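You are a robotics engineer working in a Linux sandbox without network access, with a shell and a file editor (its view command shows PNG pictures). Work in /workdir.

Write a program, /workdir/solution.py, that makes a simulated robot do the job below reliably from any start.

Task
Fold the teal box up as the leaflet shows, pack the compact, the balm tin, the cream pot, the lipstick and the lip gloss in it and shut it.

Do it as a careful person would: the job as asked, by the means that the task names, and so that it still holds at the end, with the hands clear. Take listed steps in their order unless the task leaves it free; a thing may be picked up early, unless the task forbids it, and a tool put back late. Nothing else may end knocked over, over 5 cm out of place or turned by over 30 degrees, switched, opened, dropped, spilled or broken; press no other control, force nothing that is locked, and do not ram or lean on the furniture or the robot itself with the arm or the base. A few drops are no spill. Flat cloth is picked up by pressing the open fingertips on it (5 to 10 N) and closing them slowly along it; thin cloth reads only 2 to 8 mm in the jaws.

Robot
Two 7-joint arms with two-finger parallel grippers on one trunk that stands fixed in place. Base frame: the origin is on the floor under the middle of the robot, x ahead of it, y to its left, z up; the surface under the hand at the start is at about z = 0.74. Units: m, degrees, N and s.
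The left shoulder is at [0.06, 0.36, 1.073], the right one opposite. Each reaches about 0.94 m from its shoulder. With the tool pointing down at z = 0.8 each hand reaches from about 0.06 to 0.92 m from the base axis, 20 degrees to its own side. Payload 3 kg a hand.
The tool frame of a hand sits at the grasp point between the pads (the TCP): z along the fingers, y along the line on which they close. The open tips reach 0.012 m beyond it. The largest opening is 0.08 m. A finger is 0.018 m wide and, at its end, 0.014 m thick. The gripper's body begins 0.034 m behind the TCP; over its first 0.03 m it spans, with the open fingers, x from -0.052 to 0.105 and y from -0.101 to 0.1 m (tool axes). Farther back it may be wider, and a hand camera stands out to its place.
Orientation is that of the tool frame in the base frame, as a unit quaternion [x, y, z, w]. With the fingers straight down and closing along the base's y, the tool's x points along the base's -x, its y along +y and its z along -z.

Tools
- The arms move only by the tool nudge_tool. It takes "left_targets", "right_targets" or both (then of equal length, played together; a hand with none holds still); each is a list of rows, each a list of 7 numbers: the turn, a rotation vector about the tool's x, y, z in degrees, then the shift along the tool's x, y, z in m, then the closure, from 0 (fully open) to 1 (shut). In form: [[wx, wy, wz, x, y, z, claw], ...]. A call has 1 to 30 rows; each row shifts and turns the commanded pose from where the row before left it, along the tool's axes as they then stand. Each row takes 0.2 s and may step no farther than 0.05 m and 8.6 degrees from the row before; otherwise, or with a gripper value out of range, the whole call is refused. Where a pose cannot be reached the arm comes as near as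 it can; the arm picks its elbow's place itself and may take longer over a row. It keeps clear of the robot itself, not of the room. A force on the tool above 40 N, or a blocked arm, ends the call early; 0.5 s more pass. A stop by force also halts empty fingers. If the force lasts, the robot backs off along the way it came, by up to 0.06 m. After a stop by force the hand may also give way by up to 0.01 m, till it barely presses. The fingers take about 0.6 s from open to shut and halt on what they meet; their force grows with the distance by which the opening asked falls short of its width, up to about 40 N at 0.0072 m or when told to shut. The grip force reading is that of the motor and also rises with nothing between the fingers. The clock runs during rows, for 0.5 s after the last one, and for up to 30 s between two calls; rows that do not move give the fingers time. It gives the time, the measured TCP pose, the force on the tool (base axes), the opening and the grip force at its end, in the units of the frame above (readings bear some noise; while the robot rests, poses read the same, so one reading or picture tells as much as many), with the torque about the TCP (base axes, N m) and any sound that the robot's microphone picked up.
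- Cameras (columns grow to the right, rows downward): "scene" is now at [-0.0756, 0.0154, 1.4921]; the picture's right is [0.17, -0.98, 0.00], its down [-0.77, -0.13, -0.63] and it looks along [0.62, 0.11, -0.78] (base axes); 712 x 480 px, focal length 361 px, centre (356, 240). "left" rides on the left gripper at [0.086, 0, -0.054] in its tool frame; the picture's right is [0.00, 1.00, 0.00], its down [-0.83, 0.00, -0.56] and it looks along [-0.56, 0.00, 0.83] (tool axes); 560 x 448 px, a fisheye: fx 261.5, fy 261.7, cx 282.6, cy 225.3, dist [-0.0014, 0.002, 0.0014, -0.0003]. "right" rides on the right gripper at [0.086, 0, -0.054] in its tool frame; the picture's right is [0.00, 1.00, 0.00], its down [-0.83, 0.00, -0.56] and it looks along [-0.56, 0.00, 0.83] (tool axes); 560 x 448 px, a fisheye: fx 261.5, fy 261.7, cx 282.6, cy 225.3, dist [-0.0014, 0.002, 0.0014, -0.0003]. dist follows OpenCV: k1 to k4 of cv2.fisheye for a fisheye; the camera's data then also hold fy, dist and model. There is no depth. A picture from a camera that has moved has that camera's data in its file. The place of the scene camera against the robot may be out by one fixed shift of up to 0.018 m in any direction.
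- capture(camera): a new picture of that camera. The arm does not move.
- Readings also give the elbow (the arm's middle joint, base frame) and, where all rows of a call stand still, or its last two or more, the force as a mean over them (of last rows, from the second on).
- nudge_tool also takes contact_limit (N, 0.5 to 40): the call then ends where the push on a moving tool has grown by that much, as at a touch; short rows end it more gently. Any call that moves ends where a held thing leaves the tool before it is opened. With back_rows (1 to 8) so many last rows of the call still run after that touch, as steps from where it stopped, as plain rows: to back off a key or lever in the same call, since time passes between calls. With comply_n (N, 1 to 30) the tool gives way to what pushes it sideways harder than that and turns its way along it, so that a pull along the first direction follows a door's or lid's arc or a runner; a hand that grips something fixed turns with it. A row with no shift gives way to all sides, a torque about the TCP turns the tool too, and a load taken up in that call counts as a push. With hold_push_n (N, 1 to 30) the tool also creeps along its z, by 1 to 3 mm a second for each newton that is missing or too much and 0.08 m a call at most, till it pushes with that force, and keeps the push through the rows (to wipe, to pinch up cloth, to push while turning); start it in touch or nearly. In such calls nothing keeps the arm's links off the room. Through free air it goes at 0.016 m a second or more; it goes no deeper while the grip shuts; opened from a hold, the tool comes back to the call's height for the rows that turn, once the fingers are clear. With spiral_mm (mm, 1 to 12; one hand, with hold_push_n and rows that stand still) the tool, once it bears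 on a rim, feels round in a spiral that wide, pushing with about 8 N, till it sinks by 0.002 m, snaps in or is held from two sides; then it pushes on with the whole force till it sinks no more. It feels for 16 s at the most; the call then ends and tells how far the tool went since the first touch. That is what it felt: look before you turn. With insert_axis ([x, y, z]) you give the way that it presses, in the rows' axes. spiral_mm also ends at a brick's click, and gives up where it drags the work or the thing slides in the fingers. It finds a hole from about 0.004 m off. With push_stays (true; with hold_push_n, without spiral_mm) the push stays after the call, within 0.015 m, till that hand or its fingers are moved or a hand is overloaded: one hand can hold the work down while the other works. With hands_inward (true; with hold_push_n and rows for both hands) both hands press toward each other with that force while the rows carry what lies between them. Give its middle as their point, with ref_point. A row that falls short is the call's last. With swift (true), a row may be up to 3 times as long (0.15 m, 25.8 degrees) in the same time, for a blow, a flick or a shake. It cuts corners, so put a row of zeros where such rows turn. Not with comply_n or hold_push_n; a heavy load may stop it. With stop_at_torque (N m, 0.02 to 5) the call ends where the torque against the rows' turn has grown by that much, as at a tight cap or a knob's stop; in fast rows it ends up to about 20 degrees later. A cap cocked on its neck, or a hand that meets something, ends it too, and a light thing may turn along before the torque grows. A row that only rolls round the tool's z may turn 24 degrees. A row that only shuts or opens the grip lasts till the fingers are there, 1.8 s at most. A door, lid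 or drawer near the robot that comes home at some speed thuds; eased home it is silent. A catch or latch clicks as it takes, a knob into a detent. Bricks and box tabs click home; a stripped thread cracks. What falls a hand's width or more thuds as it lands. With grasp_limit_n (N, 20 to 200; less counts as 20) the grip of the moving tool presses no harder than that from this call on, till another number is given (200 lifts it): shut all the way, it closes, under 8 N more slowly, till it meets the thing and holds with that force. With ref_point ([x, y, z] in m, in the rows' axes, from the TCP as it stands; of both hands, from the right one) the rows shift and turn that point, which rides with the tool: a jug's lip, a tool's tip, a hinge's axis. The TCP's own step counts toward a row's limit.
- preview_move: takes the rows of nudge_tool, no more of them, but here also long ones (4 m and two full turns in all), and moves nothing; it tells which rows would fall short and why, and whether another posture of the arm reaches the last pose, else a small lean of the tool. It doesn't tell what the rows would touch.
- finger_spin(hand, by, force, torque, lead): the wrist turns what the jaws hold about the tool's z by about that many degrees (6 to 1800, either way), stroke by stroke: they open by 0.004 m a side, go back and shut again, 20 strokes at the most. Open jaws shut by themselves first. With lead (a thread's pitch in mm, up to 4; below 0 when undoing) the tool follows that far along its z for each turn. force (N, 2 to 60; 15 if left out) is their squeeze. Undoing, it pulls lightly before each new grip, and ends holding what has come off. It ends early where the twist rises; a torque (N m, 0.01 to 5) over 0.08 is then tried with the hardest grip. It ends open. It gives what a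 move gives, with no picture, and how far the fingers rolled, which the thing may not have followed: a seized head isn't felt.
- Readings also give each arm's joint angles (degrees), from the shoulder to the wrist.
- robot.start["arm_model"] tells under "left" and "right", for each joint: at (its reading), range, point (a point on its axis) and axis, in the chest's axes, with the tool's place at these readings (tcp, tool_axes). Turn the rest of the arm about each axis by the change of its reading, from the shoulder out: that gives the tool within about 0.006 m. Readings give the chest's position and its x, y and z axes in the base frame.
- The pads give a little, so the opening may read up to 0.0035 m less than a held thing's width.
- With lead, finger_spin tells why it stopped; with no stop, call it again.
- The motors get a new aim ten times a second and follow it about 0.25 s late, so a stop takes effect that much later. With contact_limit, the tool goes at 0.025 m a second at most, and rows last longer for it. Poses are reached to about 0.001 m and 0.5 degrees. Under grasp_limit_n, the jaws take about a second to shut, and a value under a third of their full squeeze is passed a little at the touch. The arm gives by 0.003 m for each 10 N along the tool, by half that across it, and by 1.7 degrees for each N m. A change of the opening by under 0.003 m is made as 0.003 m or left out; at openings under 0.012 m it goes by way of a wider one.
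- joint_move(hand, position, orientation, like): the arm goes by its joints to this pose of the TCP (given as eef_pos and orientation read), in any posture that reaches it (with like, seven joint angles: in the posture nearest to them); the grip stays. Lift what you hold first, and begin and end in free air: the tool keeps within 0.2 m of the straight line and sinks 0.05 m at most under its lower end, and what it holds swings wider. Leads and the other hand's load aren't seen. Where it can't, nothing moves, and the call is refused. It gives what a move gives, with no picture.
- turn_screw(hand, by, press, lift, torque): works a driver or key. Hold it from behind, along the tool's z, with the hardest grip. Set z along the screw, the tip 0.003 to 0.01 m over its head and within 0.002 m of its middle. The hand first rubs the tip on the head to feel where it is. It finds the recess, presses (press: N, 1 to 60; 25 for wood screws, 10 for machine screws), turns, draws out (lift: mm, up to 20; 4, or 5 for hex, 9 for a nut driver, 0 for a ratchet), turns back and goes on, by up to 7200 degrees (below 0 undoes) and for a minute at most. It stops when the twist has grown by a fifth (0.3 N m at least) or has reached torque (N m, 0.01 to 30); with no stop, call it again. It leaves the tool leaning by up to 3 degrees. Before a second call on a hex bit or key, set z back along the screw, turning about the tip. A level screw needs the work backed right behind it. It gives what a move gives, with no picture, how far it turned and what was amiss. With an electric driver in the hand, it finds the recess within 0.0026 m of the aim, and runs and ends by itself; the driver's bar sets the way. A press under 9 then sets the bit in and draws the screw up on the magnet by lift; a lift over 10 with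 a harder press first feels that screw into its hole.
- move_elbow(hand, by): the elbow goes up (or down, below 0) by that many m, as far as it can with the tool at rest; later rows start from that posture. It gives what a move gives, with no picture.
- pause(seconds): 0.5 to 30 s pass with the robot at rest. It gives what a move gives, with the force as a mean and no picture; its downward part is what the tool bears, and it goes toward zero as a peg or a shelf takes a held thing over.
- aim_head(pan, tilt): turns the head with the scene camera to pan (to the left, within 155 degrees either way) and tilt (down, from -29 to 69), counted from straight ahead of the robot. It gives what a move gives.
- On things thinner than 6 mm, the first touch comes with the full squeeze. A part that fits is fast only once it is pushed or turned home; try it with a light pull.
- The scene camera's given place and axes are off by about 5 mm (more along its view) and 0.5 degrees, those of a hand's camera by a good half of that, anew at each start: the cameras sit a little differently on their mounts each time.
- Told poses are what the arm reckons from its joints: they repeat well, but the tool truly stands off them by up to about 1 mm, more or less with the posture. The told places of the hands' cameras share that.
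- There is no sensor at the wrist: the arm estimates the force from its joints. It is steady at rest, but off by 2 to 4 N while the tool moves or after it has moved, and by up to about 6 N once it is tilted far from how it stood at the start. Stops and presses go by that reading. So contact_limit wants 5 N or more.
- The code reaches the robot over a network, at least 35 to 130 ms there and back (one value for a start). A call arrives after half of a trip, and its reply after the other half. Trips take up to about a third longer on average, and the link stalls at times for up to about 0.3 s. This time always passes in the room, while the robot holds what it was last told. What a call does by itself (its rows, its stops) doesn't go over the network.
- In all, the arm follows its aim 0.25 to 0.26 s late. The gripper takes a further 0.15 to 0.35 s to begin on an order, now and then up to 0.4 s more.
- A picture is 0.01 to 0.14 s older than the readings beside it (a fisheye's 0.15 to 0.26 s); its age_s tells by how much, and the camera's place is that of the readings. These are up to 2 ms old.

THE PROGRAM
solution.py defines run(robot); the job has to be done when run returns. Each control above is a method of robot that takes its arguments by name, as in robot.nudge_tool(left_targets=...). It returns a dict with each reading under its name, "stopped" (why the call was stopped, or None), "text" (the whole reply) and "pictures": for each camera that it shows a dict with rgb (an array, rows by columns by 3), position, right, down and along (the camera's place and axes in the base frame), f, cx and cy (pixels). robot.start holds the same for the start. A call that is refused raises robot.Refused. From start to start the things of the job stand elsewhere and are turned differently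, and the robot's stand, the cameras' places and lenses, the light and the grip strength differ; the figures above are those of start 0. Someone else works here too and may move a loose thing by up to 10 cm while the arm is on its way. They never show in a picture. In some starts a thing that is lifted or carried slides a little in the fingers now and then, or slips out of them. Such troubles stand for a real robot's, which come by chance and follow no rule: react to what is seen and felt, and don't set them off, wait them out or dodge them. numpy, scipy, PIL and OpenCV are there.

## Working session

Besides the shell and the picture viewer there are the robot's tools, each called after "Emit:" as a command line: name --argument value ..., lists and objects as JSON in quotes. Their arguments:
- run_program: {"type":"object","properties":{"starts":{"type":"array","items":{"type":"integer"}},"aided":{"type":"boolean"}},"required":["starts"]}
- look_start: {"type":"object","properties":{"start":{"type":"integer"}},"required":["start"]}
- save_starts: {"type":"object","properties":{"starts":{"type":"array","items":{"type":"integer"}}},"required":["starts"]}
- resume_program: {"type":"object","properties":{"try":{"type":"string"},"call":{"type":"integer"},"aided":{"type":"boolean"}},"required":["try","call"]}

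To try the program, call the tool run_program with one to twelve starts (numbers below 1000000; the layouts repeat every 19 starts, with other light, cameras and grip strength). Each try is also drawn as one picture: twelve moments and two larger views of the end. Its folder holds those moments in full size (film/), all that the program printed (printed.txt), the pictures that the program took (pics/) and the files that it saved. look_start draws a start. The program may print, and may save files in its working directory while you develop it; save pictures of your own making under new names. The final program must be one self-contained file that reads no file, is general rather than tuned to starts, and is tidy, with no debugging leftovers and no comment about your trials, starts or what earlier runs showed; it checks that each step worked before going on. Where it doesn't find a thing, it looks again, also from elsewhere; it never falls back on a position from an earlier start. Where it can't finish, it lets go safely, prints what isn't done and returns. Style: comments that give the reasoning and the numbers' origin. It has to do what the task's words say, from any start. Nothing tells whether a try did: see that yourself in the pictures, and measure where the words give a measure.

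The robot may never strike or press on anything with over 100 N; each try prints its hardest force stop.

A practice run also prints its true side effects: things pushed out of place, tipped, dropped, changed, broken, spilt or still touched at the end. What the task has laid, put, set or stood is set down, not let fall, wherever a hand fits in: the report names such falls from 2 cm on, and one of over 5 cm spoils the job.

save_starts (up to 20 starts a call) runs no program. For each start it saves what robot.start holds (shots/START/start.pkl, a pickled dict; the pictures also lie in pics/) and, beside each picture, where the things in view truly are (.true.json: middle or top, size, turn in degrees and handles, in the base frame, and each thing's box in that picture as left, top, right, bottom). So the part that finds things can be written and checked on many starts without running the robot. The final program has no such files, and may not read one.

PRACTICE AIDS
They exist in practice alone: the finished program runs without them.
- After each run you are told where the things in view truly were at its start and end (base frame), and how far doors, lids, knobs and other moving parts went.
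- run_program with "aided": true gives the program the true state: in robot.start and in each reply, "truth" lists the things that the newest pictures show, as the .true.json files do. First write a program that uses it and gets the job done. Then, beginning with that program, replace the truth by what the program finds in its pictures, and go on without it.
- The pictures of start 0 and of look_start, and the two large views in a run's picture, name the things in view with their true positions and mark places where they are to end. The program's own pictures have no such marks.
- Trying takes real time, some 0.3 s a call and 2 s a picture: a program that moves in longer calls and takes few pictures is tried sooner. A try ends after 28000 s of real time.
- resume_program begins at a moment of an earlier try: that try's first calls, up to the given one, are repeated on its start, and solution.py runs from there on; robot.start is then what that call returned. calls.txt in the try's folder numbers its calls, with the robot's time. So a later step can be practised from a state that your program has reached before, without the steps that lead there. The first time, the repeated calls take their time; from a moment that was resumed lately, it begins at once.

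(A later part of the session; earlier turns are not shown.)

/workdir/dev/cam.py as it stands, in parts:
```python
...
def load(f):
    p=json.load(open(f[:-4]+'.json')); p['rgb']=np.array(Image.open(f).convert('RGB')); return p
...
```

Emit:
run_program --starts '[21,22,24,25,27,32,34,35,36,38]' --aided true

```text
start 21: the program ran to its end; ended at 87 s after 64 calls; force stops 0; side effects: none; picture: runs/037_start21/film.png
truly, at the start (base frame, m): teal box middle [0.438, -0.194, 0.749], turned -180.0 degrees; compact middle [0.607, 0.061, 0.756], turned -42.0 degrees; teal box inside top [0.438, -0.195, 0.75], turned -180.0 degrees; balm tin middle [0.588, 0.212, 0.757], turned -53.0 degrees; cream pot middle [0.34, 0.065, 0.76], turned 15.0 degrees; lipstick middle [0.398, 0.132, 0.758], turned 103.0 degrees; lip gloss middle [0.261, 0.067, 0.757], turned 90.0 degrees; teal box left back ear middle [0.565, -0.294, 0.749], turned to 0.0 degrees (shut 90.0, open 0.0); teal t-shirt middle [0.747, 0.318, 0.784], its own corners (two of the hem, then the upper outer ends) [[0.653, 0.31, 0.744], [0.757, 0.337, 0.742], [0.666, 0.189, 0.752], [0.678, 0.378, 0.741]], the middle of its top edge [0.857, 0.286, 0.744], 12% lying open; teal box left side middle [0.565, -0.194, 0.749], turned to 0.0 degrees (shut 90.0, open 0.0); teal box inner wall middle [0.438, -0.037, 0.749], turned to 0.0 degrees (shut 90.0, open 0.0); teal box left lid wing middle [0.556, -0.395, 0.749], turned to 0.0 degrees (shut 90.0, open 0.0); teal box back wall middle [0.438, -0.294, 0.749], turned to -0.0 degrees (shut 90.0, open 0.0); kit board middle [0.43, -0.205, 0.744], turned -90.0 degrees; teal box left front ear middle [0.565, -0.092, 0.749], turned to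 -0.0 degrees (shut 90.0, open 0.0); teal box wall top middle [0.438, -0.065, 0.749], turned to 0.0 degrees (shut 90.0, open 0.0)
truly, at the end (base frame, m): teal box middle [0.438, -0.194, 0.749], turned -180.0 degrees; compact middle [0.607, 0.061, 0.756], turned -42.0 degrees; teal box inside top [0.438, -0.195, 0.75], turned -180.0 degrees; balm tin middle [0.588, 0.212, 0.757], turned -53.0 degrees; cream pot middle [0.34, 0.065, 0.76], turned 15.0 degrees; lipstick middle [0.398, 0.132, 0.758], turned 103.0 degrees; lip gloss middle [0.261, 0.067, 0.757], turned 90.0 degrees; teal box right front ear middle [0.311, -0.092, 0.749], turned to 0.0 degrees (shut 90.0, open 0.0); teal box lid flap middle [0.438, -0.484, 0.749], turned to 0.0 degrees (shut 90.0, open 0.0); teal box inner wall middle [0.438, -0.037, 0.749], turned to -0.0 degrees (shut 90.0, open 0.0); teal box wall top middle [0.438, -0.065, 0.749], turned to -0.0 degrees (shut 90.0, open 0.0); teal box lid middle [0.438, -0.391, 0.749], turned to -0.0 degrees (shut 90.0, open 0.0); teal box left lid wing middle [0.556, -0.395, 0.749], turned to -0.0 degrees (shut 90.0, open 0.0); teal box front wall middle [0.438, -0.093, 0.749], turned to 0.0 degrees (shut 90.0, open 0.0); teal box right side middle [0.311, -0.194, 0.749], turned to 0.0 degrees (shut 90.0, open 0.0); teal box right lid wing middle [0.32, -0.395, 0.749], turned to 0.0 degrees (shut 90.0, open 0.0)
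truly, parts that move: teal box left back ear turns from 90 (shut) to 0 (open) degrees: 0 at the start, 0 to 0 on the way, 0 at the end; teal box left side turns from 90 (shut) to 0 (open) degrees: 0 at the start, 0 to 0 on the way, 0 at the end; teal box inner wall turns from 90 (shut) to 0 (open) degrees: 0 at the start, 0 to 0 on the way, -0 at the end; teal box left lid wing turns from 90 (shut) to 0 (open) degrees: 0 at the start, 0 to 0 on the way, -0 at the end; teal box back wall turns from 90 (shut) to 0 (open) degrees: -0 at the start, -0 to -0 on the way, 0 at the end; teal box left front ear turns from 90 (shut) to 0 (open) degrees: -0 at the start, -0 to -0 on the way, 0 at the end; teal box wall top turns from 90 (shut) to 0 (open) degrees: 0 at the start, 0 to 0 on the way, -0 at the end; teal box right side turns from 90 (shut) to 0 (open) degrees: 0 at the start, 0 to 0 on the way, 0 at the end

start 22: the program ran to its end; ended at 88 s after 64 calls; force stops 0; side effects: none; picture: runs/037_start22/film.png
truly, at the start (base frame, m): teal box middle [0.483, -0.13, 0.749], turned -179.0 degrees; compact middle [0.645, 0.122, 0.757], turned -96.0 degrees; teal box inside top [0.483, -0.131, 0.75], turned -179.0 degrees; balm tin middle [0.651, 0.271, 0.755], turned 150.0 degrees; cream pot middle [0.505, 0.26, 0.76], turned -73.0 degrees; lipstick middle [0.578, 0.112, 0.758], turned -109.0 degrees; lip gloss middle [0.343, 0.115, 0.757], turned -35.0 degrees; kit board middle [0.475, -0.141, 0.744], turned -89.0 degrees; teal box back wall middle [0.484, -0.231, 0.749], turned to -0.0 degrees (shut 90.0, open 0.0); teal box left side middle [0.61, -0.129, 0.749], turned to 0.0 degrees (shut 90.0, open 0.0); teal box front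 wall middle [0.482, -0.029, 0.749], turned to -0.0 degrees (shut 90.0, open 0.0); teal box left back ear middle [0.61, -0.229, 0.749], turned to 0.0 degrees (shut 90.0, open 0.0); teal box wall top middle [0.481, -0.001, 0.749], turned to 0.0 degrees (shut 90.0, open 0.0); teal box left front ear middle [0.608, -0.027, 0.749], turned to -0.0 degrees (shut 90.0, open 0.0); teal box right side middle [0.356, -0.131, 0.749], turned to 0.0 degrees (shut 90.0, open 0.0); teal box inner wall middle [0.481, 0.027, 0.749], turned to 0.0 degrees (shut 90.0, open 0.0)
truly, at the end (base frame, m): teal box middle [0.483, -0.13, 0.749], turned -179.0 degrees; compact middle [0.645, 0.122, 0.757], turned -96.0 degrees; teal box inside top [0.483, -0.131, 0.75], turned -179.0 degrees; balm tin middle [0.652, 0.271, 0.755], turned 150.0 degrees; cream pot middle [0.505, 0.26, 0.76], turned -73.0 degrees; lipstick middle [0.578, 0.112, 0.758], turned -109.0 degrees; lip gloss middle [0.343, 0.115, 0.757], turned -35.0 degrees; teal box right front ear middle [0.355, -0.03, 0.749], turned to 0.0 degrees (shut 90.0, open 0.0); teal box inner wall middle [0.481, 0.027, 0.749], turned to -0.0 degrees (shut 90.0, open 0.0); teal box wall top middle [0.481, -0.001, 0.749], turned to -0.0 degrees (shut 90.0, open 0.0); teal box lid flap middle [0.485, -0.421, 0.749], turned to 0.0 degrees (shut 90.0, open 0.0); teal box front wall middle [0.482, -0.029, 0.749], turned to 0.0 degrees (shut 90.0, open 0.0); teal box lid middle [0.484, -0.328, 0.749], turned to -0.0 degrees (shut 90.0, open 0.0); teal box left lid wing middle [0.602, -0.33, 0.749], turned to -0.0 degrees (shut 90.0, open 0.0); teal box right side middle [0.356, -0.131, 0.749], turned to 0.0 degrees (shut 90.0, open 0.0); teal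 box right lid wing middle [0.367, -0.332, 0.749], turned to 0.0 degrees (shut 90.0, open 0.0)
truly, parts that move: teal box back wall turns from 90 (shut) to 0 (open) degrees: -0 at the start, -0 to -0 on the way, 0 at the end; teal box left side turns from 90 (shut) to 0 (open) degrees: 0 at the start, 0 to 0 on the way, 0 at the end; teal box front wall turns from 90 (shut) to 0 (open) degrees: -0 at the start, -0 to -0 on the way, 0 at the end; teal box left back ear turns from 90 (shut) to 0 (open) degrees: 0 at the start, 0 to 0 on the way, 0 at the end; teal box wall top turns from 90 (shut) to 0 (open) degrees: 0 at the start, 0 to 0 on the way, -0 at the end; teal box left front ear turns from 90 (shut) to 0 (open) degrees: -0 at the start, -0 to -0 on the way, 0 at the end; teal box right side turns from 90 (shut) to 0 (open) degrees: 0 at the start, 0 to 0 on the way, 0 at the end; teal box inner wall turns from 90 (shut) to 0 (open) degrees: 0 at the start, 0 to 0 on the way, -0 at the end

start 24: the program ran to its end; ended at 85 s after 64 calls; force stops 0; side effects: none; picture: runs/037_start24/film.png
truly, at the start (base frame, m): teal box middle [0.391, -0.217, 0.749], turned -178.0 degrees; compact middle [0.508, 0.03, 0.757], turned -12.0 degrees; teal box inside top [0.391, -0.218, 0.75], turned -178.0 degrees; balm tin middle [0.376, 0.055, 0.757], turned 154.0 degrees; cream pot middle [0.461, 0.179, 0.76], turned 104.0 degrees; lipstick middle [0.615, 0.192, 0.755], turned -66.0 degrees; lip gloss middle [0.302, 0.18, 0.757], turned 71.0 degrees; flat box leaflet middle [0.777, -0.137, 0.873], turned -75.0 degrees; teal box left side middle [0.518, -0.211, 0.749], turned to 0.0 degrees (shut 90.0, open 0.0); teal box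 left front ear middle [0.513, -0.11, 0.749], turned to -0.0 degrees (shut 90.0, open 0.0); teal box left back ear middle [0.522, -0.311, 0.749], turned to 0.0 degrees (shut 90.0, open 0.0); kit board middle [0.43, -0.205, 0.744], turned -90.0 degrees; teal box front wall middle [0.387, -0.116, 0.749], turned to -0.0 degrees (shut 90.0, open 0.0); teal box wall top middle [0.386, -0.088, 0.749], turned to 0.0 degrees (shut 90.0, open 0.0); teal box back wall middle [0.395, -0.317, 0.749], turned to -0.0 degrees (shut 90.0, open 0.0); teal t-shirt middle [0.747, 0.318, 0.784], its own corners (two of the hem, then the upper outer ends) [[0.653, 0.31, 0.744], [0.757, 0.337, 0.742], [0.666, 0.189, 0.752], [0.678, 0.378, 0.741]], the middle of its top edge [0.857, 0.286, 0.744], 12% lying open
truly, at the end (base frame, m): teal box middle [0.391, -0.217, 0.749], turned -178.0 degrees; compact middle [0.508, 0.03, 0.757], turned -12.0 degrees; teal box inside top [0.391, -0.218, 0.75], turned -178.0 degrees; balm tin middle [0.376, 0.055, 0.757], turned 154.0 degrees; cream pot middle [0.461, 0.179, 0.76], turned 104.0 degrees; lipstick middle [0.615, 0.192, 0.755], turned -66.0 degrees; lip gloss middle [0.302, 0.18, 0.757], turned 71.0 degrees; teal box lid flap middle [0.403, -0.507, 0.749], turned to 0.0 degrees (shut 90.0, open 0.0); teal box lid middle [0.399, -0.414, 0.749], turned to -0.0 degrees (shut 90.0, open 0.0); teal box left lid wing middle [0.517, -0.413, 0.749], turned to 0.0 degrees (shut 90.0, open 0.0); teal box inner wall middle [0.384, -0.06, 0.749], turned to -0.0 degrees (shut 90.0, open 0.0); teal box right lid wing middle [0.282, -0.423, 0.749], turned to 0.0 degrees (shut 90.0, open 0.0); teal box wall top middle [0.386, -0.088, 0.749], turned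 to -0.0 degrees (shut 90.0, open 0.0); teal box back wall middle [0.395, -0.317, 0.749], turned to 0.0 degrees (shut 90.0, open 0.0); teal box right front ear middle [0.26, -0.121, 0.749], turned to 0.0 degrees (shut 90.0, open 0.0); teal box front wall middle [0.387, -0.116, 0.749], turned to 0.0 degrees (shut 90.0, open 0.0)
truly, parts that move: teal box left side turns from 90 (shut) to 0 (open) degrees: 0 at the start, 0 to 0 on the way, 0 at the end; teal box left front ear turns from 90 (shut) to 0 (open) degrees: -0 at the start, -0 to -0 on the way, 0 at the end; teal box left back ear turns from 90 (shut) to 0 (open) degrees: 0 at the start, 0 to 0 on the way, 0 at the end; teal box front wall turns from 90 (shut) to 0 (open) degrees: -0 at the start, -0 to -0 on the way, 0 at the end; teal box wall top turns from 90 (shut) to 0 (open) degrees: 0 at the start, 0 to 0 on the way, -0 at the end; teal box back wall turns from 90 (shut) to 0 (open) degrees: -0 at the start, -0 to -0 on the way, 0 at the end; teal box right side turns from 90 (shut) to 0 (open) degrees: -0 at the start, -0 to -0 on the way, 0 at the end; teal box right back ear turns from 90 (shut) to 0 (open) degrees: 0 at the start, 0 to 0 on the way, 0 at the end

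start 25: the program ran to its end; ended at 85 s after 64 calls; force stops 0; side effects: none; picture: runs/037_start25/film.png
truly, at the start (base frame, m): teal box middle [0.638, -0.144, 0.749], turned 180.0 degrees; compact middle [0.734, 0.107, 0.757], turned -66.0 degrees; teal box inside top [0.638, -0.145, 0.75], turned 180.0 degrees; balm tin middle [0.85, 0.175, 0.749], turned -155.0 degrees; cream pot middle [0.644, 0.188, 0.76], turned -36.0 degrees; lipstick middle [0.771, 0.266, 0.758], turned 72.0 degrees; lip gloss middle [0.509, 0.221, 0.757], turned 168.0 degrees; teal box right side middle [0.511, -0.144, 0.749], turned to 0.0 degrees (shut 90.0, open 0.0); teal box right back ear middle [0.511, -0.244, 0.749], turned to 0.0 degrees (shut 90.0, open 0.0); kit board middle [0.63, -0.155, 0.744], turned -90.0 degrees; teal box right front ear middle [0.511, -0.042, 0.749], turned to -0.0 degrees (shut 90.0, open 0.0); teal box back wall middle [0.638, -0.245, 0.749], turned to -0.0 degrees (shut 90.0, open 0.0); teal box front wall middle [0.638, -0.043, 0.749], turned to -0.0 degrees (shut 90.0, open 0.0); teal box right lid wing middle [0.52, -0.345, 0.749], turned to 0.0 degrees (shut 90.0, open 0.0); teal box wall top middle [0.638, -0.015, 0.749], turned to -0.0 degrees (shut 90.0, open 0.0); teal box lid middle [0.638, -0.342, 0.749], turned to 0.0 degrees (shut 90.0, open 0.0)
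truly, at the end (base frame, m): teal box middle [0.638, -0.144, 0.749], turned 180.0 degrees; compact middle [0.734, 0.107, 0.757], turned -66.0 degrees; teal box inside top [0.638, -0.145, 0.75], turned 180.0 degrees; balm tin middle [0.85, 0.175, 0.749], turned -155.0 degrees; cream pot middle [0.644, 0.188, 0.76], turned -36.0 degrees; lipstick middle [0.771, 0.266, 0.758], turned 72.0 degrees; lip gloss middle [0.509, 0.221, 0.757], turned 168.0 degrees; teal box lid flap middle [0.638, -0.434, 0.749], turned to 0.0 degrees (shut 90.0, open 0.0); teal box lid middle [0.638, -0.341, 0.749], turned to 0.0 degrees (shut 90.0, open 0.0); teal box left lid wing middle [0.756, -0.345, 0.749], turned to 0.0 degrees (shut 90.0, open 0.0); teal box inner wall middle [0.638, 0.013, 0.749], turned to -0.0 degrees (shut 90.0, open 0.0); teal box right front ear middle [0.511, -0.042, 0.749], turned to 0.0 degrees (shut 90.0, open 0.0); teal box wall top middle [0.638, -0.015, 0.749], turned to -0.0 degrees (shut 90.0, open 0.0); teal box right lid wing middle [0.52, -0.345, 0.749], turned to 0.0 degrees (shut 90.0, open 0.0); teal box front wall middle [0.638, -0.043, 0.749], turned to 0.0 degrees (shut 90.0, open 0.0); teal box back wall middle [0.638, -0.244, 0.749], turned to -0.0 degrees (shut 90.0, open 0.0)
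truly, parts that move: teal box right side turns from 90 (shut) to 0 (open) degrees: 0 at the start, 0 to 0 on the way, 0 at the end; teal box right back ear turns from 90 (shut) to 0 (open) degrees: 0 at the start, 0 to 0 on the way, 0 at the end; teal box right front ear turns from 90 (shut) to 0 (open) degrees: -0 at the start, -0 to -0 on the way, 0 at the end; teal box back wall turns from 90 (shut) to 0 (open) degrees: -0 at the start, -0 to -0 on the way, -0 at the end; teal box front wall turns from 90 (shut) to 0 (open) degrees: -0 at the start, -0 to -0 on the way, 0 at the end; teal box right lid wing turns from 90 (shut) to 0 (open) degrees: 0 at the start, 0 to 0 on the way, 0 at the end; teal box wall top turns from 90 (shut) to 0 (open) degrees: -0 at the start, -0 to -0 on the way, -0 at the end; teal box lid turns from 90 (shut) to 0 (open) degrees: 0 at the start, 0 to 0 on the way, 0 at the end

start 27: the program ran to its end; ended at 82 s after 64 calls; force stops 0; side effects: none; picture: runs/037_start27/film.png
truly, at the start (base frame, m): teal box middle [0.488, -0.094, 0.749], turned 180.0 degrees; compact middle [0.451, 0.294, 0.757], turned -150.0 degrees; teal box inside top [0.488, -0.095, 0.75], turned 180.0 degrees; balm tin middle [0.592, 0.193, 0.757], turned 131.0 degrees; cream pot middle [0.704, 0.191, 0.752], turned -139.0 degrees; lipstick middle [0.478, 0.139, 0.758], turned 148.0 degrees; lip gloss middle [0.34, 0.106, 0.757], turned -112.0 degrees; flat box leaflet middle [0.788, -0.079, 0.873], turned -89.0 degrees; teal box left side middle [0.615, -0.094, 0.749], turned to 0.0 degrees (shut 90.0, open 0.0); teal box left back ear middle [0.615, -0.194, 0.749], turned to 0.0 degrees (shut 90.0, open 0.0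); teal box left front ear middle [0.615, 0.008, 0.749], turned to -0.0 degrees (shut 90.0, open 0.0); teal box left lid wing middle [0.606, -0.295, 0.749], turned to 0.0 degrees (shut 90.0, open 0.0); teal box back wall middle [0.488, -0.195, 0.749], turned to -0.0 degrees (shut 90.0, open 0.0); kit board middle [0.48, -0.105, 0.744], turned -90.0 degrees; teal box front wall middle [0.488, 0.007, 0.749], turned to -0.0 degrees (shut 90.0, open 0.0); teal box lid middle [0.488, -0.292, 0.749], turned to 0.0 degrees (shut 90.0, open 0.0)
truly, at the end (base frame, m): teal box middle [0.488, -0.094, 0.749], turned -180.0 degrees; compact middle [0.451, 0.294, 0.757], turned -150.0 degrees; teal box inside top [0.488, -0.095, 0.75], turned -180.0 degrees; balm tin middle [0.592, 0.193, 0.757], turned 131.0 degrees; lipstick middle [0.478, 0.139, 0.758], turned 148.0 degrees; lip gloss middle [0.34, 0.106, 0.757], turned -112.0 degrees; teal box right front ear middle [0.361, 0.008, 0.749], turned to 0.0 degrees (shut 90.0, open 0.0); teal box inner wall middle [0.488, 0.063, 0.749], turned to -0.0 degrees (shut 90.0, open 0.0); teal box wall top middle [0.488, 0.035, 0.749], turned to -0.0 degrees (shut 90.0, open 0.0); teal box front wall middle [0.488, 0.007, 0.749], turned to 0.0 degrees (shut 90.0, open 0.0); teal box lid flap middle [0.488, -0.385, 0.749], turned to 0.0 degrees (shut 90.0, open 0.0); teal box right side middle [0.361, -0.094, 0.749], turned to 0.0 degrees (shut 90.0, open 0.0); teal box lid middle [0.488, -0.292, 0.749], turned to -0.0 degrees (shut 90.0, open 0.0); teal box left lid wing middle [0.606, -0.295, 0.749], turned to -0.0 degrees (shut 90.0, open 0.0); kit board middle [0.48, -0.105, 0.744], turned -90.0 degrees; teal box right lid wing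 middle [0.37, -0.295, 0.749], turned to 0.0 degrees (shut 90.0, open 0.0)
truly, parts that move: teal box left side turns from 90 (shut) to 0 (open) degrees: 0 at the start, 0 to 0 on the way, 0 at the end; teal box left back ear turns from 90 (shut) to 0 (open) degrees: 0 at the start, 0 to 0 on the way, 0 at the end; teal box left front ear turns from 90 (shut) to 0 (open) degrees: -0 at the start, -0 to -0 on the way, 0 at the end; teal box left lid wing turns from 90 (shut) to 0 (open) degrees: 0 at the start, 0 to 0 on the way, -0 at the end; teal box back wall turns from 90 (shut) to 0 (open) degrees: -0 at the start, -0 to -0 on the way, 0 at the end; teal box front wall turns from 90 (shut) to 0 (open) degrees: -0 at the start, -0 to -0 on the way, 0 at the end; teal box lid turns from 90 (shut) to 0 (open) degrees: 0 at the start, 0 to 0 on the way, -0 at the end; teal box right side turns from 90 (shut) to 0 (open) degrees: 0 at the start, 0 to 0 on the way, 0 at the end

start 32: the program ran to its end; ended at 79 s after 64 calls; force stops 0; side effects: none; picture: runs/037_start32/film.png
truly, at the start (base frame, m): teal box middle [0.507, -0.12, 0.749], turned -169.0 degrees; compact middle [0.537, 0.218, 0.757], turned 107.0 degrees; teal box inside top [0.507, -0.121, 0.75], turned -169.0 degrees; balm tin middle [0.69, 0.311, 0.757], turned 51.0 degrees; cream pot middle [0.598, 0.32, 0.76], turned 176.0 degrees; lipstick middle [0.676, 0.2, 0.758], turned -90.0 degrees; lip gloss middle [0.395, 0.245, 0.757], turned -4.0 degrees; teal box right front ear middle [0.363, -0.045, 0.749], turned to -0.0 degrees (shut 90.0, open 0.0); teal box front wall middle [0.487, -0.021, 0.749], turned to -0.0 degrees (shut 90.0, open 0.0); teal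 box wall top middle [0.482, 0.007, 0.749], turned to -0.0 degrees (shut 90.0, open 0.0); teal box inner wall middle [0.476, 0.034, 0.749], turned to 0.0 degrees (shut 90.0, open 0.0); teal box right side middle [0.382, -0.145, 0.749], turned to 0.0 degrees (shut 90.0, open 0.0); kit board middle [0.53, -0.105, 0.744], turned -90.0 degrees; teal box left front ear middle [0.611, 0.004, 0.749], turned to -0.0 degrees (shut 90.0, open 0.0); teal box right back ear middle [0.402, -0.243, 0.749], turned to 0.0 degrees (shut 90.0, open 0.0); teal box back wall middle [0.526, -0.219, 0.749], turned to -0.0 degrees (shut 90.0, open 0.0)
truly, at the end (base frame, m): teal box middle [0.507, -0.12, 0.749], turned -169.0 degrees; compact middle [0.537, 0.218, 0.757], turned 107.0 degrees; teal box inside top [0.507, -0.121, 0.75], turned -169.0 degrees; balm tin middle [0.69, 0.311, 0.757], turned 51.0 degrees; cream pot middle [0.598, 0.32, 0.76], turned 176.0 degrees; lipstick middle [0.676, 0.2, 0.758], turned -90.0 degrees; lip gloss middle [0.395, 0.245, 0.757], turned -3.0 degrees; teal box lid flap middle [0.563, -0.405, 0.749], turned to 0.0 degrees (shut 90.0, open 0.0); teal box lid middle [0.545, -0.314, 0.749], turned to -0.0 degrees (shut 90.0, open 0.0); teal box inner wall middle [0.476, 0.034, 0.749], turned to 0.0 degrees (shut 90.0, open 0.0); teal box left lid wing middle [0.661, -0.294, 0.749], turned to 0.0 degrees (shut 90.0, open 0.0); teal box wall top middle [0.482, 0.007, 0.749], turned to 0.0 degrees (shut 90.0, open 0.0); teal box right lid wing middle [0.43, -0.34, 0.749], turned to 0.0 degrees (shut 90.0, open 0.0); teal box front wall middle [0.487, -0.021, 0.749], turned to 0.0 degrees (shut 90.0, open 0.0); teal box right front ear middle [0.363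, -0.045, 0.749], turned to 0.0 degrees (shut 90.0, open 0.0); teal box back wall middle [0.526, -0.219, 0.749], turned to 0.0 degrees (shut 90.0, open 0.0)
truly, parts that move: teal box right front ear turns from 90 (shut) to 0 (open) degrees: -0 at the start, -0 to -0 on the way, 0 at the end; teal box front wall turns from 90 (shut) to 0 (open) degrees: -0 at the start, -0 to -0 on the way, 0 at the end; teal box wall top turns from 90 (shut) to 0 (open) degrees: -0 at the start, -0 to -0 on the way, 0 at the end; teal box inner wall turns from 90 (shut) to 0 (open) degrees: 0 at the start, 0 to 0 on the way, 0 at the end; teal box right side turns from 90 (shut) to 0 (open) degrees: 0 at the start, 0 to 0 on the way, 0 at the end; teal box left front ear turns from 90 (shut) to 0 (open) degrees: -0 at the start, -0 to -0 on the way, 0 at the end; teal box right back ear turns from 90 (shut) to 0 (open) degrees: 0 at the start, 0 to 0 on the way, 0 at the end; teal box back wall turns from 90 (shut) to 0 (open) degrees: -0 at the start, -0 to -0 on the way, 0 at the end

start 34: the program ran to its end; ended at 80 s after 64 calls; force stops 0; side effects: none; picture: runs/037_start34/film.png
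truly, at the start (base frame, m): teal box middle [0.634, -0.166, 0.749], turned 168.0 degrees; compact middle [0.654, 0.293, 0.757], turned 121.0 degrees; teal box inside top [0.634, -0.167, 0.75], turned 168.0 degrees; balm tin middle [0.624, 0.075, 0.757], turned 10.0 degrees; cream pot middle [0.734, 0.193, 0.76], turned -22.0 degrees; lipstick middle [0.853, 0.169, 0.75], turned -36.0 degrees; lip gloss middle [0.498, 0.061, 0.757], turned 52.0 degrees; teal box back wall middle [0.613, -0.264, 0.749], turned to -0.0 degrees (shut 90.0, open 0.0); kit board middle [0.63, -0.105, 0.744], turned -90.0 degrees; teal box right side middle [0.51, -0.139, 0.749], turned to 0.0 degrees (shut 90.0, open 0.0); teal box right back ear middle [0.489, -0.237, 0.749], turned to 0.0 degrees (shut 90.0, open 0.0); teal box front wall middle [0.656, -0.067, 0.749], turned to -0.0 degrees (shut 90.0, open 0.0); teal box left side middle [0.759, -0.192, 0.749], turned to 0.0 degrees (shut 90.0, open 0.0); teal box wall top middle [0.662, -0.039, 0.749], turned to 0.0 degrees (shut 90.0, open 0.0); teal box left back ear middle [0.737, -0.29, 0.749], turned to 0.0 degrees (shut 90.0, open 0.0); teal box lid middle [0.593, -0.359, 0.749], turned to 0.0 degrees (shut 90.0, open 0.0)
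truly, at the end (base frame, m): teal box middle [0.634, -0.166, 0.749], turned 168.0 degrees; compact middle [0.654, 0.293, 0.757], turned 121.0 degrees; teal box inside top [0.634, -0.167, 0.75], turned 168.0 degrees; balm tin middle [0.624, 0.075, 0.757], turned 10.0 degrees; cream pot middle [0.734, 0.193, 0.76], turned -22.0 degrees; lipstick middle [0.853, 0.169, 0.75], turned -36.0 degrees; lip gloss middle [0.498, 0.061, 0.757], turned 52.0 degrees; teal box right front ear middle [0.532, -0.04, 0.749], turned to 0.0 degrees (shut 90.0, open 0.0); teal box inner wall middle [0.667, -0.012, 0.749], turned to -0.0 degrees (shut 90.0, open 0.0); teal box wall top middle [0.662, -0.039, 0.749], turned to -0.0 degrees (shut 90.0, open 0.0); teal box lid flap middle [0.573, -0.45, 0.749], turned to 0.0 degrees (shut 90.0, open 0.0); teal box front wall middle [0.656, -0.067, 0.749], turned to 0.0 degrees (shut 90.0, open 0.0); teal box right side middle [0.51, -0.139, 0.749], turned to 0.0 degrees (shut 90.0, open 0.0); kit board middle [0.63, -0.105, 0.744], turned -90.0 degrees; teal box lid middle [0.593, -0.359, 0.749], turned to -0.0 degrees (shut 90.0, open 0.0); teal box left lid wing middle [0.707, -0.387, 0.749], turned to -0.0 degrees (shut 90.0, open 0.0)
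truly, parts that move: teal box back wall turns from 90 (shut) to 0 (open) degrees: -0 at the start, -0 to -0 on the way, 0 at the end; teal box right side turns from 90 (shut) to 0 (open) degrees: 0 at the start, 0 to 0 on the way, 0 at the end; teal box right back ear turns from 90 (shut) to 0 (open) degrees: 0 at the start, 0 to 0 on the way, 0 at the end; teal box front wall turns from 90 (shut) to 0 (open) degrees: -0 at the start, -0 to -0 on the way, 0 at the end; teal box left side turns from 90 (shut) to 0 (open) degrees: 0 at the start, 0 to 0 on the way, 0 at the end; teal box wall top turns from 90 (shut) to 0 (open) degrees: 0 at the start, 0 to 0 on the way, -0 at the end; teal box left back ear turns from 90 (shut) to 0 (open) degrees: 0 at the start, 0 to 0 on the way, 0 at the end; teal box lid turns from 90 (shut) to 0 (open) degrees: 0 at the start, 0 to 0 on the way, -0 at the end

start 35: the program ran to its end; ended at 81 s after 64 calls; force stops 0; side effects: none; picture: runs/037_start35/film.png
truly, at the start (base frame, m): teal box middle [0.636, -0.137, 0.749], turned -180.0 degrees; compact middle [0.66, 0.176, 0.757], turned 30.0 degrees; teal box inside top [0.636, -0.138, 0.75], turned -180.0 degrees; balm tin middle [0.773, 0.268, 0.757], turned -145.0 degrees; cream pot middle [0.808, 0.131, 0.757], turned -174.0 degrees; lipstick middle [0.543, 0.144, 0.758], turned 78.0 degrees; lip gloss middle [0.508, 0.24, 0.757], turned 123.0 degrees; teal box right side middle [0.508, -0.138, 0.749], turned to 0.0 degrees (shut 90.0, open 0.0); teal box right back ear middle [0.509, -0.238, 0.749], turned to 0.0 degrees (shut 90.0, open 0.0); kit board middle [0.628, -0.148, 0.744], turned -90.0 degrees; teal box back wall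 middle [0.636, -0.238, 0.749], turned to -0.0 degrees (shut 90.0, open 0.0); teal box right front ear middle [0.508, -0.036, 0.749], turned to -0.0 degrees (shut 90.0, open 0.0); teal box front wall middle [0.635, -0.036, 0.749], turned to -0.0 degrees (shut 90.0, open 0.0); teal box right lid wing middle [0.519, -0.339, 0.749], turned to 0.0 degrees (shut 90.0, open 0.0); teal box wall top middle [0.635, -0.008, 0.749], turned to 0.0 degrees (shut 90.0, open 0.0); teal box lid middle [0.637, -0.335, 0.749], turned to 0.0 degrees (shut 90.0, open 0.0)
truly, at the end (base frame, m): teal box middle [0.636, -0.137, 0.749], turned -180.0 degrees; compact middle [0.66, 0.176, 0.757], turned 30.0 degrees; teal box inside top [0.636, -0.138, 0.75], turned -180.0 degrees; balm tin middle [0.773, 0.268, 0.757], turned -145.0 degrees; cream pot middle [0.808, 0.131, 0.757], turned -174.0 degrees; lipstick middle [0.543, 0.144, 0.758], turned 78.0 degrees; lip gloss middle [0.508, 0.24, 0.757], turned 123.0 degrees; teal box lid flap middle [0.637, -0.428, 0.749], turned to 0.0 degrees (shut 90.0, open 0.0); teal box lid middle [0.637, -0.335, 0.749], turned to -0.0 degrees (shut 90.0, open 0.0); teal box left lid wing middle [0.754, -0.338, 0.749], turned to 0.0 degrees (shut 90.0, open 0.0); teal box inner wall middle [0.635, 0.02, 0.749], turned to -0.0 degrees (shut 90.0, open 0.0); teal box right lid wing middle [0.519, -0.339, 0.749], turned to 0.0 degrees (shut 90.0, open 0.0); teal box wall top middle [0.635, -0.008, 0.749], turned to -0.0 degrees (shut 90.0, open 0.0); teal box right front ear middle [0.508, -0.036, 0.749], turned to 0.0 degrees (shut 90.0, open 0.0); teal box back wall middle [0.636, -0.238, 0.749], turned to 0.0 degrees (shut 90.0, open 0.0); teal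 box left back ear middle [0.763, -0.236, 0.749], turned to 0.0 degrees (shut 90.0, open 0.0)
truly, parts that move: teal box right side turns from 90 (shut) to 0 (open) degrees: 0 at the start, 0 to 0 on the way, 0 at the end; teal box right back ear turns from 90 (shut) to 0 (open) degrees: 0 at the start, 0 to 0 on the way, 0 at the end; teal box back wall turns from 90 (shut) to 0 (open) degrees: -0 at the start, -0 to -0 on the way, 0 at the end; teal box right front ear turns from 90 (shut) to 0 (open) degrees: -0 at the start, -0 to -0 on the way, 0 at the end; teal box front wall turns from 90 (shut) to 0 (open) degrees: -0 at the start, -0 to -0 on the way, 0 at the end; teal box right lid wing turns from 90 (shut) to 0 (open) degrees: 0 at the start, 0 to 0 on the way, 0 at the end; teal box wall top turns from 90 (shut) to 0 (open) degrees: 0 at the start, 0 to 0 on the way, -0 at the end; teal box lid turns from 90 (shut) to 0 (open) degrees: 0 at the start, 0 to 0 on the way, -0 at the end

start 36: the program ran to its end; ended at 85 s after 64 calls; force stops 0; side effects: none; picture: runs/037_start36/film.png
truly, at the start (base frame, m): teal box middle [0.638, -0.144, 0.749], turned -180.0 degrees; compact middle [0.609, 0.248, 0.757], turned 124.0 degrees; teal box inside top [0.638, -0.145, 0.75], turned -180.0 degrees; balm tin middle [0.822, 0.147, 0.754], turned 25.0 degrees; cream pot middle [0.686, 0.227, 0.76], turned -99.0 degrees; lipstick middle [0.664, 0.12, 0.758], turned 134.0 degrees; lip gloss middle [0.461, 0.124, 0.757], turned -76.0 degrees; teal box back wall middle [0.638, -0.245, 0.749], turned to -0.0 degrees (shut 90.0, open 0.0); kit board middle [0.63, -0.155, 0.744], turned -90.0 degrees; teal box right back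 ear middle [0.511, -0.244, 0.749], turned to 0.0 degrees (shut 90.0, open 0.0); teal box right side middle [0.511, -0.144, 0.749], turned to 0.0 degrees (shut 90.0, open 0.0); teal box lid middle [0.638, -0.342, 0.749], turned to 0.0 degrees (shut 90.0, open 0.0); teal box left back ear middle [0.765, -0.244, 0.749], turned to 0.0 degrees (shut 90.0, open 0.0); teal box left side middle [0.765, -0.144, 0.749], turned to 0.0 degrees (shut 90.0, open 0.0); teal box front wall middle [0.638, -0.043, 0.749], turned to -0.0 degrees (shut 90.0, open 0.0); teal box right lid wing middle [0.52, -0.345, 0.749], turned to 0.0 degrees (shut 90.0, open 0.0)
truly, at the end (base frame, m): teal box middle [0.638, -0.144, 0.749], turned -180.0 degrees; compact middle [0.609, 0.248, 0.757], turned 124.0 degrees; teal box inside top [0.638, -0.145, 0.75], turned -180.0 degrees; balm tin middle [0.822, 0.147, 0.754], turned 25.0 degrees; cream pot middle [0.686, 0.227, 0.76], turned -99.0 degrees; lipstick middle [0.664, 0.12, 0.758], turned 134.0 degrees; lip gloss middle [0.461, 0.124, 0.757], turned -76.0 degrees; teal box right front ear middle [0.511, -0.042, 0.749], turned to 0.0 degrees (shut 90.0, open 0.0); teal box lid flap middle [0.638, -0.435, 0.749], turned to 0.0 degrees (shut 90.0, open 0.0); teal box inner wall middle [0.638, 0.013, 0.749], turned to -0.0 degrees (shut 90.0, open 0.0); teal box lid middle [0.638, -0.342, 0.749], turned to -0.0 degrees (shut 90.0, open 0.0); teal box wall top middle [0.638, -0.015, 0.749], turned to -0.0 degrees (shut 90.0, open 0.0); teal box left lid wing middle [0.756, -0.345, 0.749], turned to 0.0 degrees (shut 90.0, open 0.0); teal box front wall middle [0.638, -0.043, 0.749], turned to 0.0 degrees (shut 90.0, open 0.0); teal box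 right lid wing middle [0.52, -0.345, 0.749], turned to 0.0 degrees (shut 90.0, open 0.0); teal box right side middle [0.511, -0.144, 0.749], turned to 0.0 degrees (shut 90.0, open 0.0)
truly, parts that move: teal box back wall turns from 90 (shut) to 0 (open) degrees: -0 at the start, -0 to -0 on the way, 0 at the end; teal box right back ear turns from 90 (shut) to 0 (open) degrees: 0 at the start, 0 to 0 on the way, 0 at the end; teal box right side turns from 90 (shut) to 0 (open) degrees: 0 at the start, 0 to 0 on the way, 0 at the end; teal box lid turns from 90 (shut) to 0 (open) degrees: 0 at the start, 0 to 0 on the way, -0 at the end; teal box left back ear turns from 90 (shut) to 0 (open) degrees: 0 at the start, 0 to 0 on the way, 0 at the end; teal box left side turns from 90 (shut) to 0 (open) degrees: 0 at the start, 0 to 0 on the way, 0 at the end; teal box front wall turns from 90 (shut) to 0 (open) degrees: -0 at the start, -0 to -0 on the way, 0 at the end; teal box right lid wing turns from 90 (shut) to 0 (open) degrees: 0 at the start, 0 to 0 on the way, 0 at the end

start 38: the program ran to its end; ended at 86 s after 64 calls; force stops 0; side effects: none; picture: runs/037_start38/film.png
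truly, at the start (base frame, m): teal box middle [0.538, -0.044, 0.749], turned 180.0 degrees; compact middle [0.502, 0.321, 0.757], turned 148.0 degrees; teal box inside top [0.538, -0.045, 0.75], turned 180.0 degrees; balm tin middle [0.596, 0.274, 0.757], turned -25.0 degrees; cream pot middle [0.598, 0.359, 0.76], turned 39.0 degrees; lipstick middle [0.53, 0.184, 0.758], turned -98.0 degrees; lip gloss middle [0.391, 0.169, 0.757], turned 118.0 degrees; teal box left side middle [0.665, -0.044, 0.749], turned to 0.0 degrees (shut 90.0, open 0.0); teal box left front ear middle [0.665, 0.058, 0.749], turned to -0.0 degrees (shut 90.0, open 0.0); kit board middle [0.53, -0.055, 0.744], turned -90.0 degrees; teal box left back ear middle [0.665, -0.144, 0.749], turned to 0.0 degrees (shut 90.0, open 0.0); teal box front wall middle [0.538, 0.057, 0.749], turned to -0.0 degrees (shut 90.0, open 0.0); teal box wall top middle [0.538, 0.085, 0.749], turned to -0.0 degrees (shut 90.0, open 0.0); teal box back wall middle [0.538, -0.145, 0.749], turned to -0.0 degrees (shut 90.0, open 0.0); teal box inner wall middle [0.538, 0.113, 0.749], turned to -0.0 degrees (shut 90.0, open 0.0); flat box leaflet middle [0.893, 0.043, 0.873], turned -98.0 degrees
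truly, at the end (base frame, m): teal box middle [0.538, -0.044, 0.749], turned -180.0 degrees; compact middle [0.502, 0.321, 0.757], turned 148.0 degrees; teal box inside top [0.538, -0.045, 0.75], turned -180.0 degrees; balm tin middle [0.596, 0.274, 0.757], turned -25.0 degrees; cream pot middle [0.598, 0.359, 0.76], turned 39.0 degrees; lipstick middle [0.53, 0.184, 0.758], turned -98.0 degrees; lip gloss middle [0.391, 0.169, 0.757], turned 118.0 degrees; teal box right front ear middle [0.411, 0.058, 0.749], turned to 0.0 degrees (shut 90.0, open 0.0); teal box inner wall middle [0.538, 0.113, 0.749], turned to -0.0 degrees (shut 90.0, open 0.0); teal box wall top middle [0.538, 0.085, 0.749], turned to -0.0 degrees (shut 90.0, open 0.0); teal box front wall middle [0.538, 0.057, 0.749], turned to 0.0 degrees (shut 90.0, open 0.0); teal box lid flap middle [0.538, -0.335, 0.749], turned to 0.0 degrees (shut 90.0, open 0.0); teal box right side middle [0.411, -0.044, 0.749], turned to 0.0 degrees (shut 90.0, open 0.0); teal box lid middle [0.538, -0.242, 0.749], turned to -0.0 degrees (shut 90.0, open 0.0); teal box left lid wing middle [0.656, -0.245, 0.749], turned to -0.0 degrees (shut 90.0, open 0.0); kit board middle [0.53, -0.055, 0.744], turned -90.0 degrees
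truly, parts that move: teal box left side turns from 90 (shut) to 0 (open) degrees: 0 at the start, 0 to 0 on the way, 0 at the end; teal box left front ear turns from 90 (shut) to 0 (open) degrees: -0 at the start, -0 to -0 on the way, 0 at the end; teal box left back ear turns from 90 (shut) to 0 (open) degrees: 0 at the start, 0 to 0 on the way, 0 at the end; teal box front wall turns from 90 (shut) to 0 (open) degrees: -0 at the start, -0 to -0 on the way, 0 at the end; teal box wall top turns from 90 (shut) to 0 (open) degrees: -0 at the start, -0 to -0 on the way, -0 at the end; teal box back wall turns from 90 (shut) to 0 (open) degrees: -0 at the start, -0 to -0 on the way, 0 at the end; teal box inner wall turns from 90 (shut) to 0 (open) degrees: -0 at the start, -0 to -0 on the way, -0 at the end; teal box right side turns from 90 (shut) to 0 (open) degrees: 0 at the start, 0 to 0 on the way, 0 at the end
```

```bash
cd /workdir
cat runs/037_start*/log.txt | grep -v '^   !' | cut -c1-70 | paste - - ; ls -l --time-style=full-iso runs/037_start*/data.pkl | cut -d' ' -f5-9 | cut -c1-30 | paste - - -
cat > /tmp/m.py <<'E'
import pickle,numpy as np,cv2
rows=[]
for s in (21,25,27,35):
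    D=pickle.load(open(f'/workdir/runs/037_start{s}/data.pkl','rb'))
    rows.append(np.hstack([D[i][2]['rgb'][90:330,160:400] for i in (10,11,12,13,14,16,18)]))
cv2.imwrite('/workdir/m.png',np.vstack(rows)[...,::-1])
E
python /tmp/m.py
```

```text
11 17s touch: r[-9.4,-40.1,2.3] F[-0.1,0.9,0.5] g0.0 box[0.0,0.0,1.0],	24 41s touch: l[-9.6,30.8,2.4] F[-0.6,0.6,1.1] g0.0 box[0.0,0.0,1.0],0
11 16s touch: r[-9.8,-39.8,2.4] F[-1.0,1.2,0.9] g0.0 box[0.0,0.0,1.0],	24 39s touch: l[-10.5,29.8,2.2] F[-0.4,1.0,2.9] g0.0 box[0.0,0.0,1.0],
11 16s touch: r[-11.2,-40.0,2.3] F[0.5,-0.5,1.2] g0.0 box[0.0,0.0,1.0]	24 39s touch: l[-10.0,30.2,2.9] F[-0.9,-0.7,1.9] g0.0 box[0.0,0.0,1.0]
11 16s touch: r[-10.3,-39.5,1.7] F[-1.4,1.3,0.9] g0.0 box[0.0,0.0,1.0]	24 39s touch: l[-10.3,30.1,2.1] F[0.3,-2.3,0.9] g0.0 box[0.0,0.0,1.0],
11 16s touch: r[-9.6,-40.5,1.9] F[-0.4,-0.8,1.0] g0.0 box[0.0,0.0,1.0]	24 40s touch: l[-9.7,30.2,2.8] F[-0.8,1.5,-1.0] g0.0 box[0.0,0.0,1.0],
11 16s touch: r[-10.2,-40.2,2.3] F[-1.2,-4.4,1.1] g0.0 box[0.0,0.0,1.0	24 37s touch: l[-10.6,29.9,1.8] F[0.5,1.3,0.1] g0.0 box[0.0,0.0,1.0],0
11 16s touch: r[-10.2,-40.5,2.5] F[0.8,-0.4,0.0] g0.0 box[0.0,0.0,1.0]	24 37s touch: l[-10.4,30.2,1.9] F[0.1,0.3,0.1] g0.0 box[0.0,0.0,1.0],0
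11 16s touch: r[-10.1,-40.5,2.7] F[-0.1,-0.5,-0.1] g0.0 box[0.0,0.0,1.	24 38s touch: l[-10.7,30.2,1.9] F[-1.1,0.9,0.4] g0.0 box[0.0,0.0,1.0],
11 16s touch: r[-9.6,-40.1,2.1] F[0.7,1.9,0.1] g0.0 box[0.0,0.0,1.0],0	24 38s touch: l[-10.1,29.8,2.1] F[-0.4,-1.4,2.4] g0.0 box[0.0,0.0,1.0]
11 16s touch: r[-9.9,-39.9,2.3] F[-1.5,-0.2,0.0] g0.0 box[0.0,0.0,1.0]	24 37s touch: l[-10.5,30.0,2.0] F[-1.5,1.5,-0.5] g0.0 box[0.0,0.0,1.0]
15394398 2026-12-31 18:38:41.7	15394633 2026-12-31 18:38:41.5	15394224 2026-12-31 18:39:02.1
15395376 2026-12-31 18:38:39.4	15394325 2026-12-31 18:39:02.6	15395776 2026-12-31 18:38:37.0
15394664 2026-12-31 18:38:48.6	15395306 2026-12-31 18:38:50.4	15395269 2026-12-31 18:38:53.1
15394321 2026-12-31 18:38:52.5		
```

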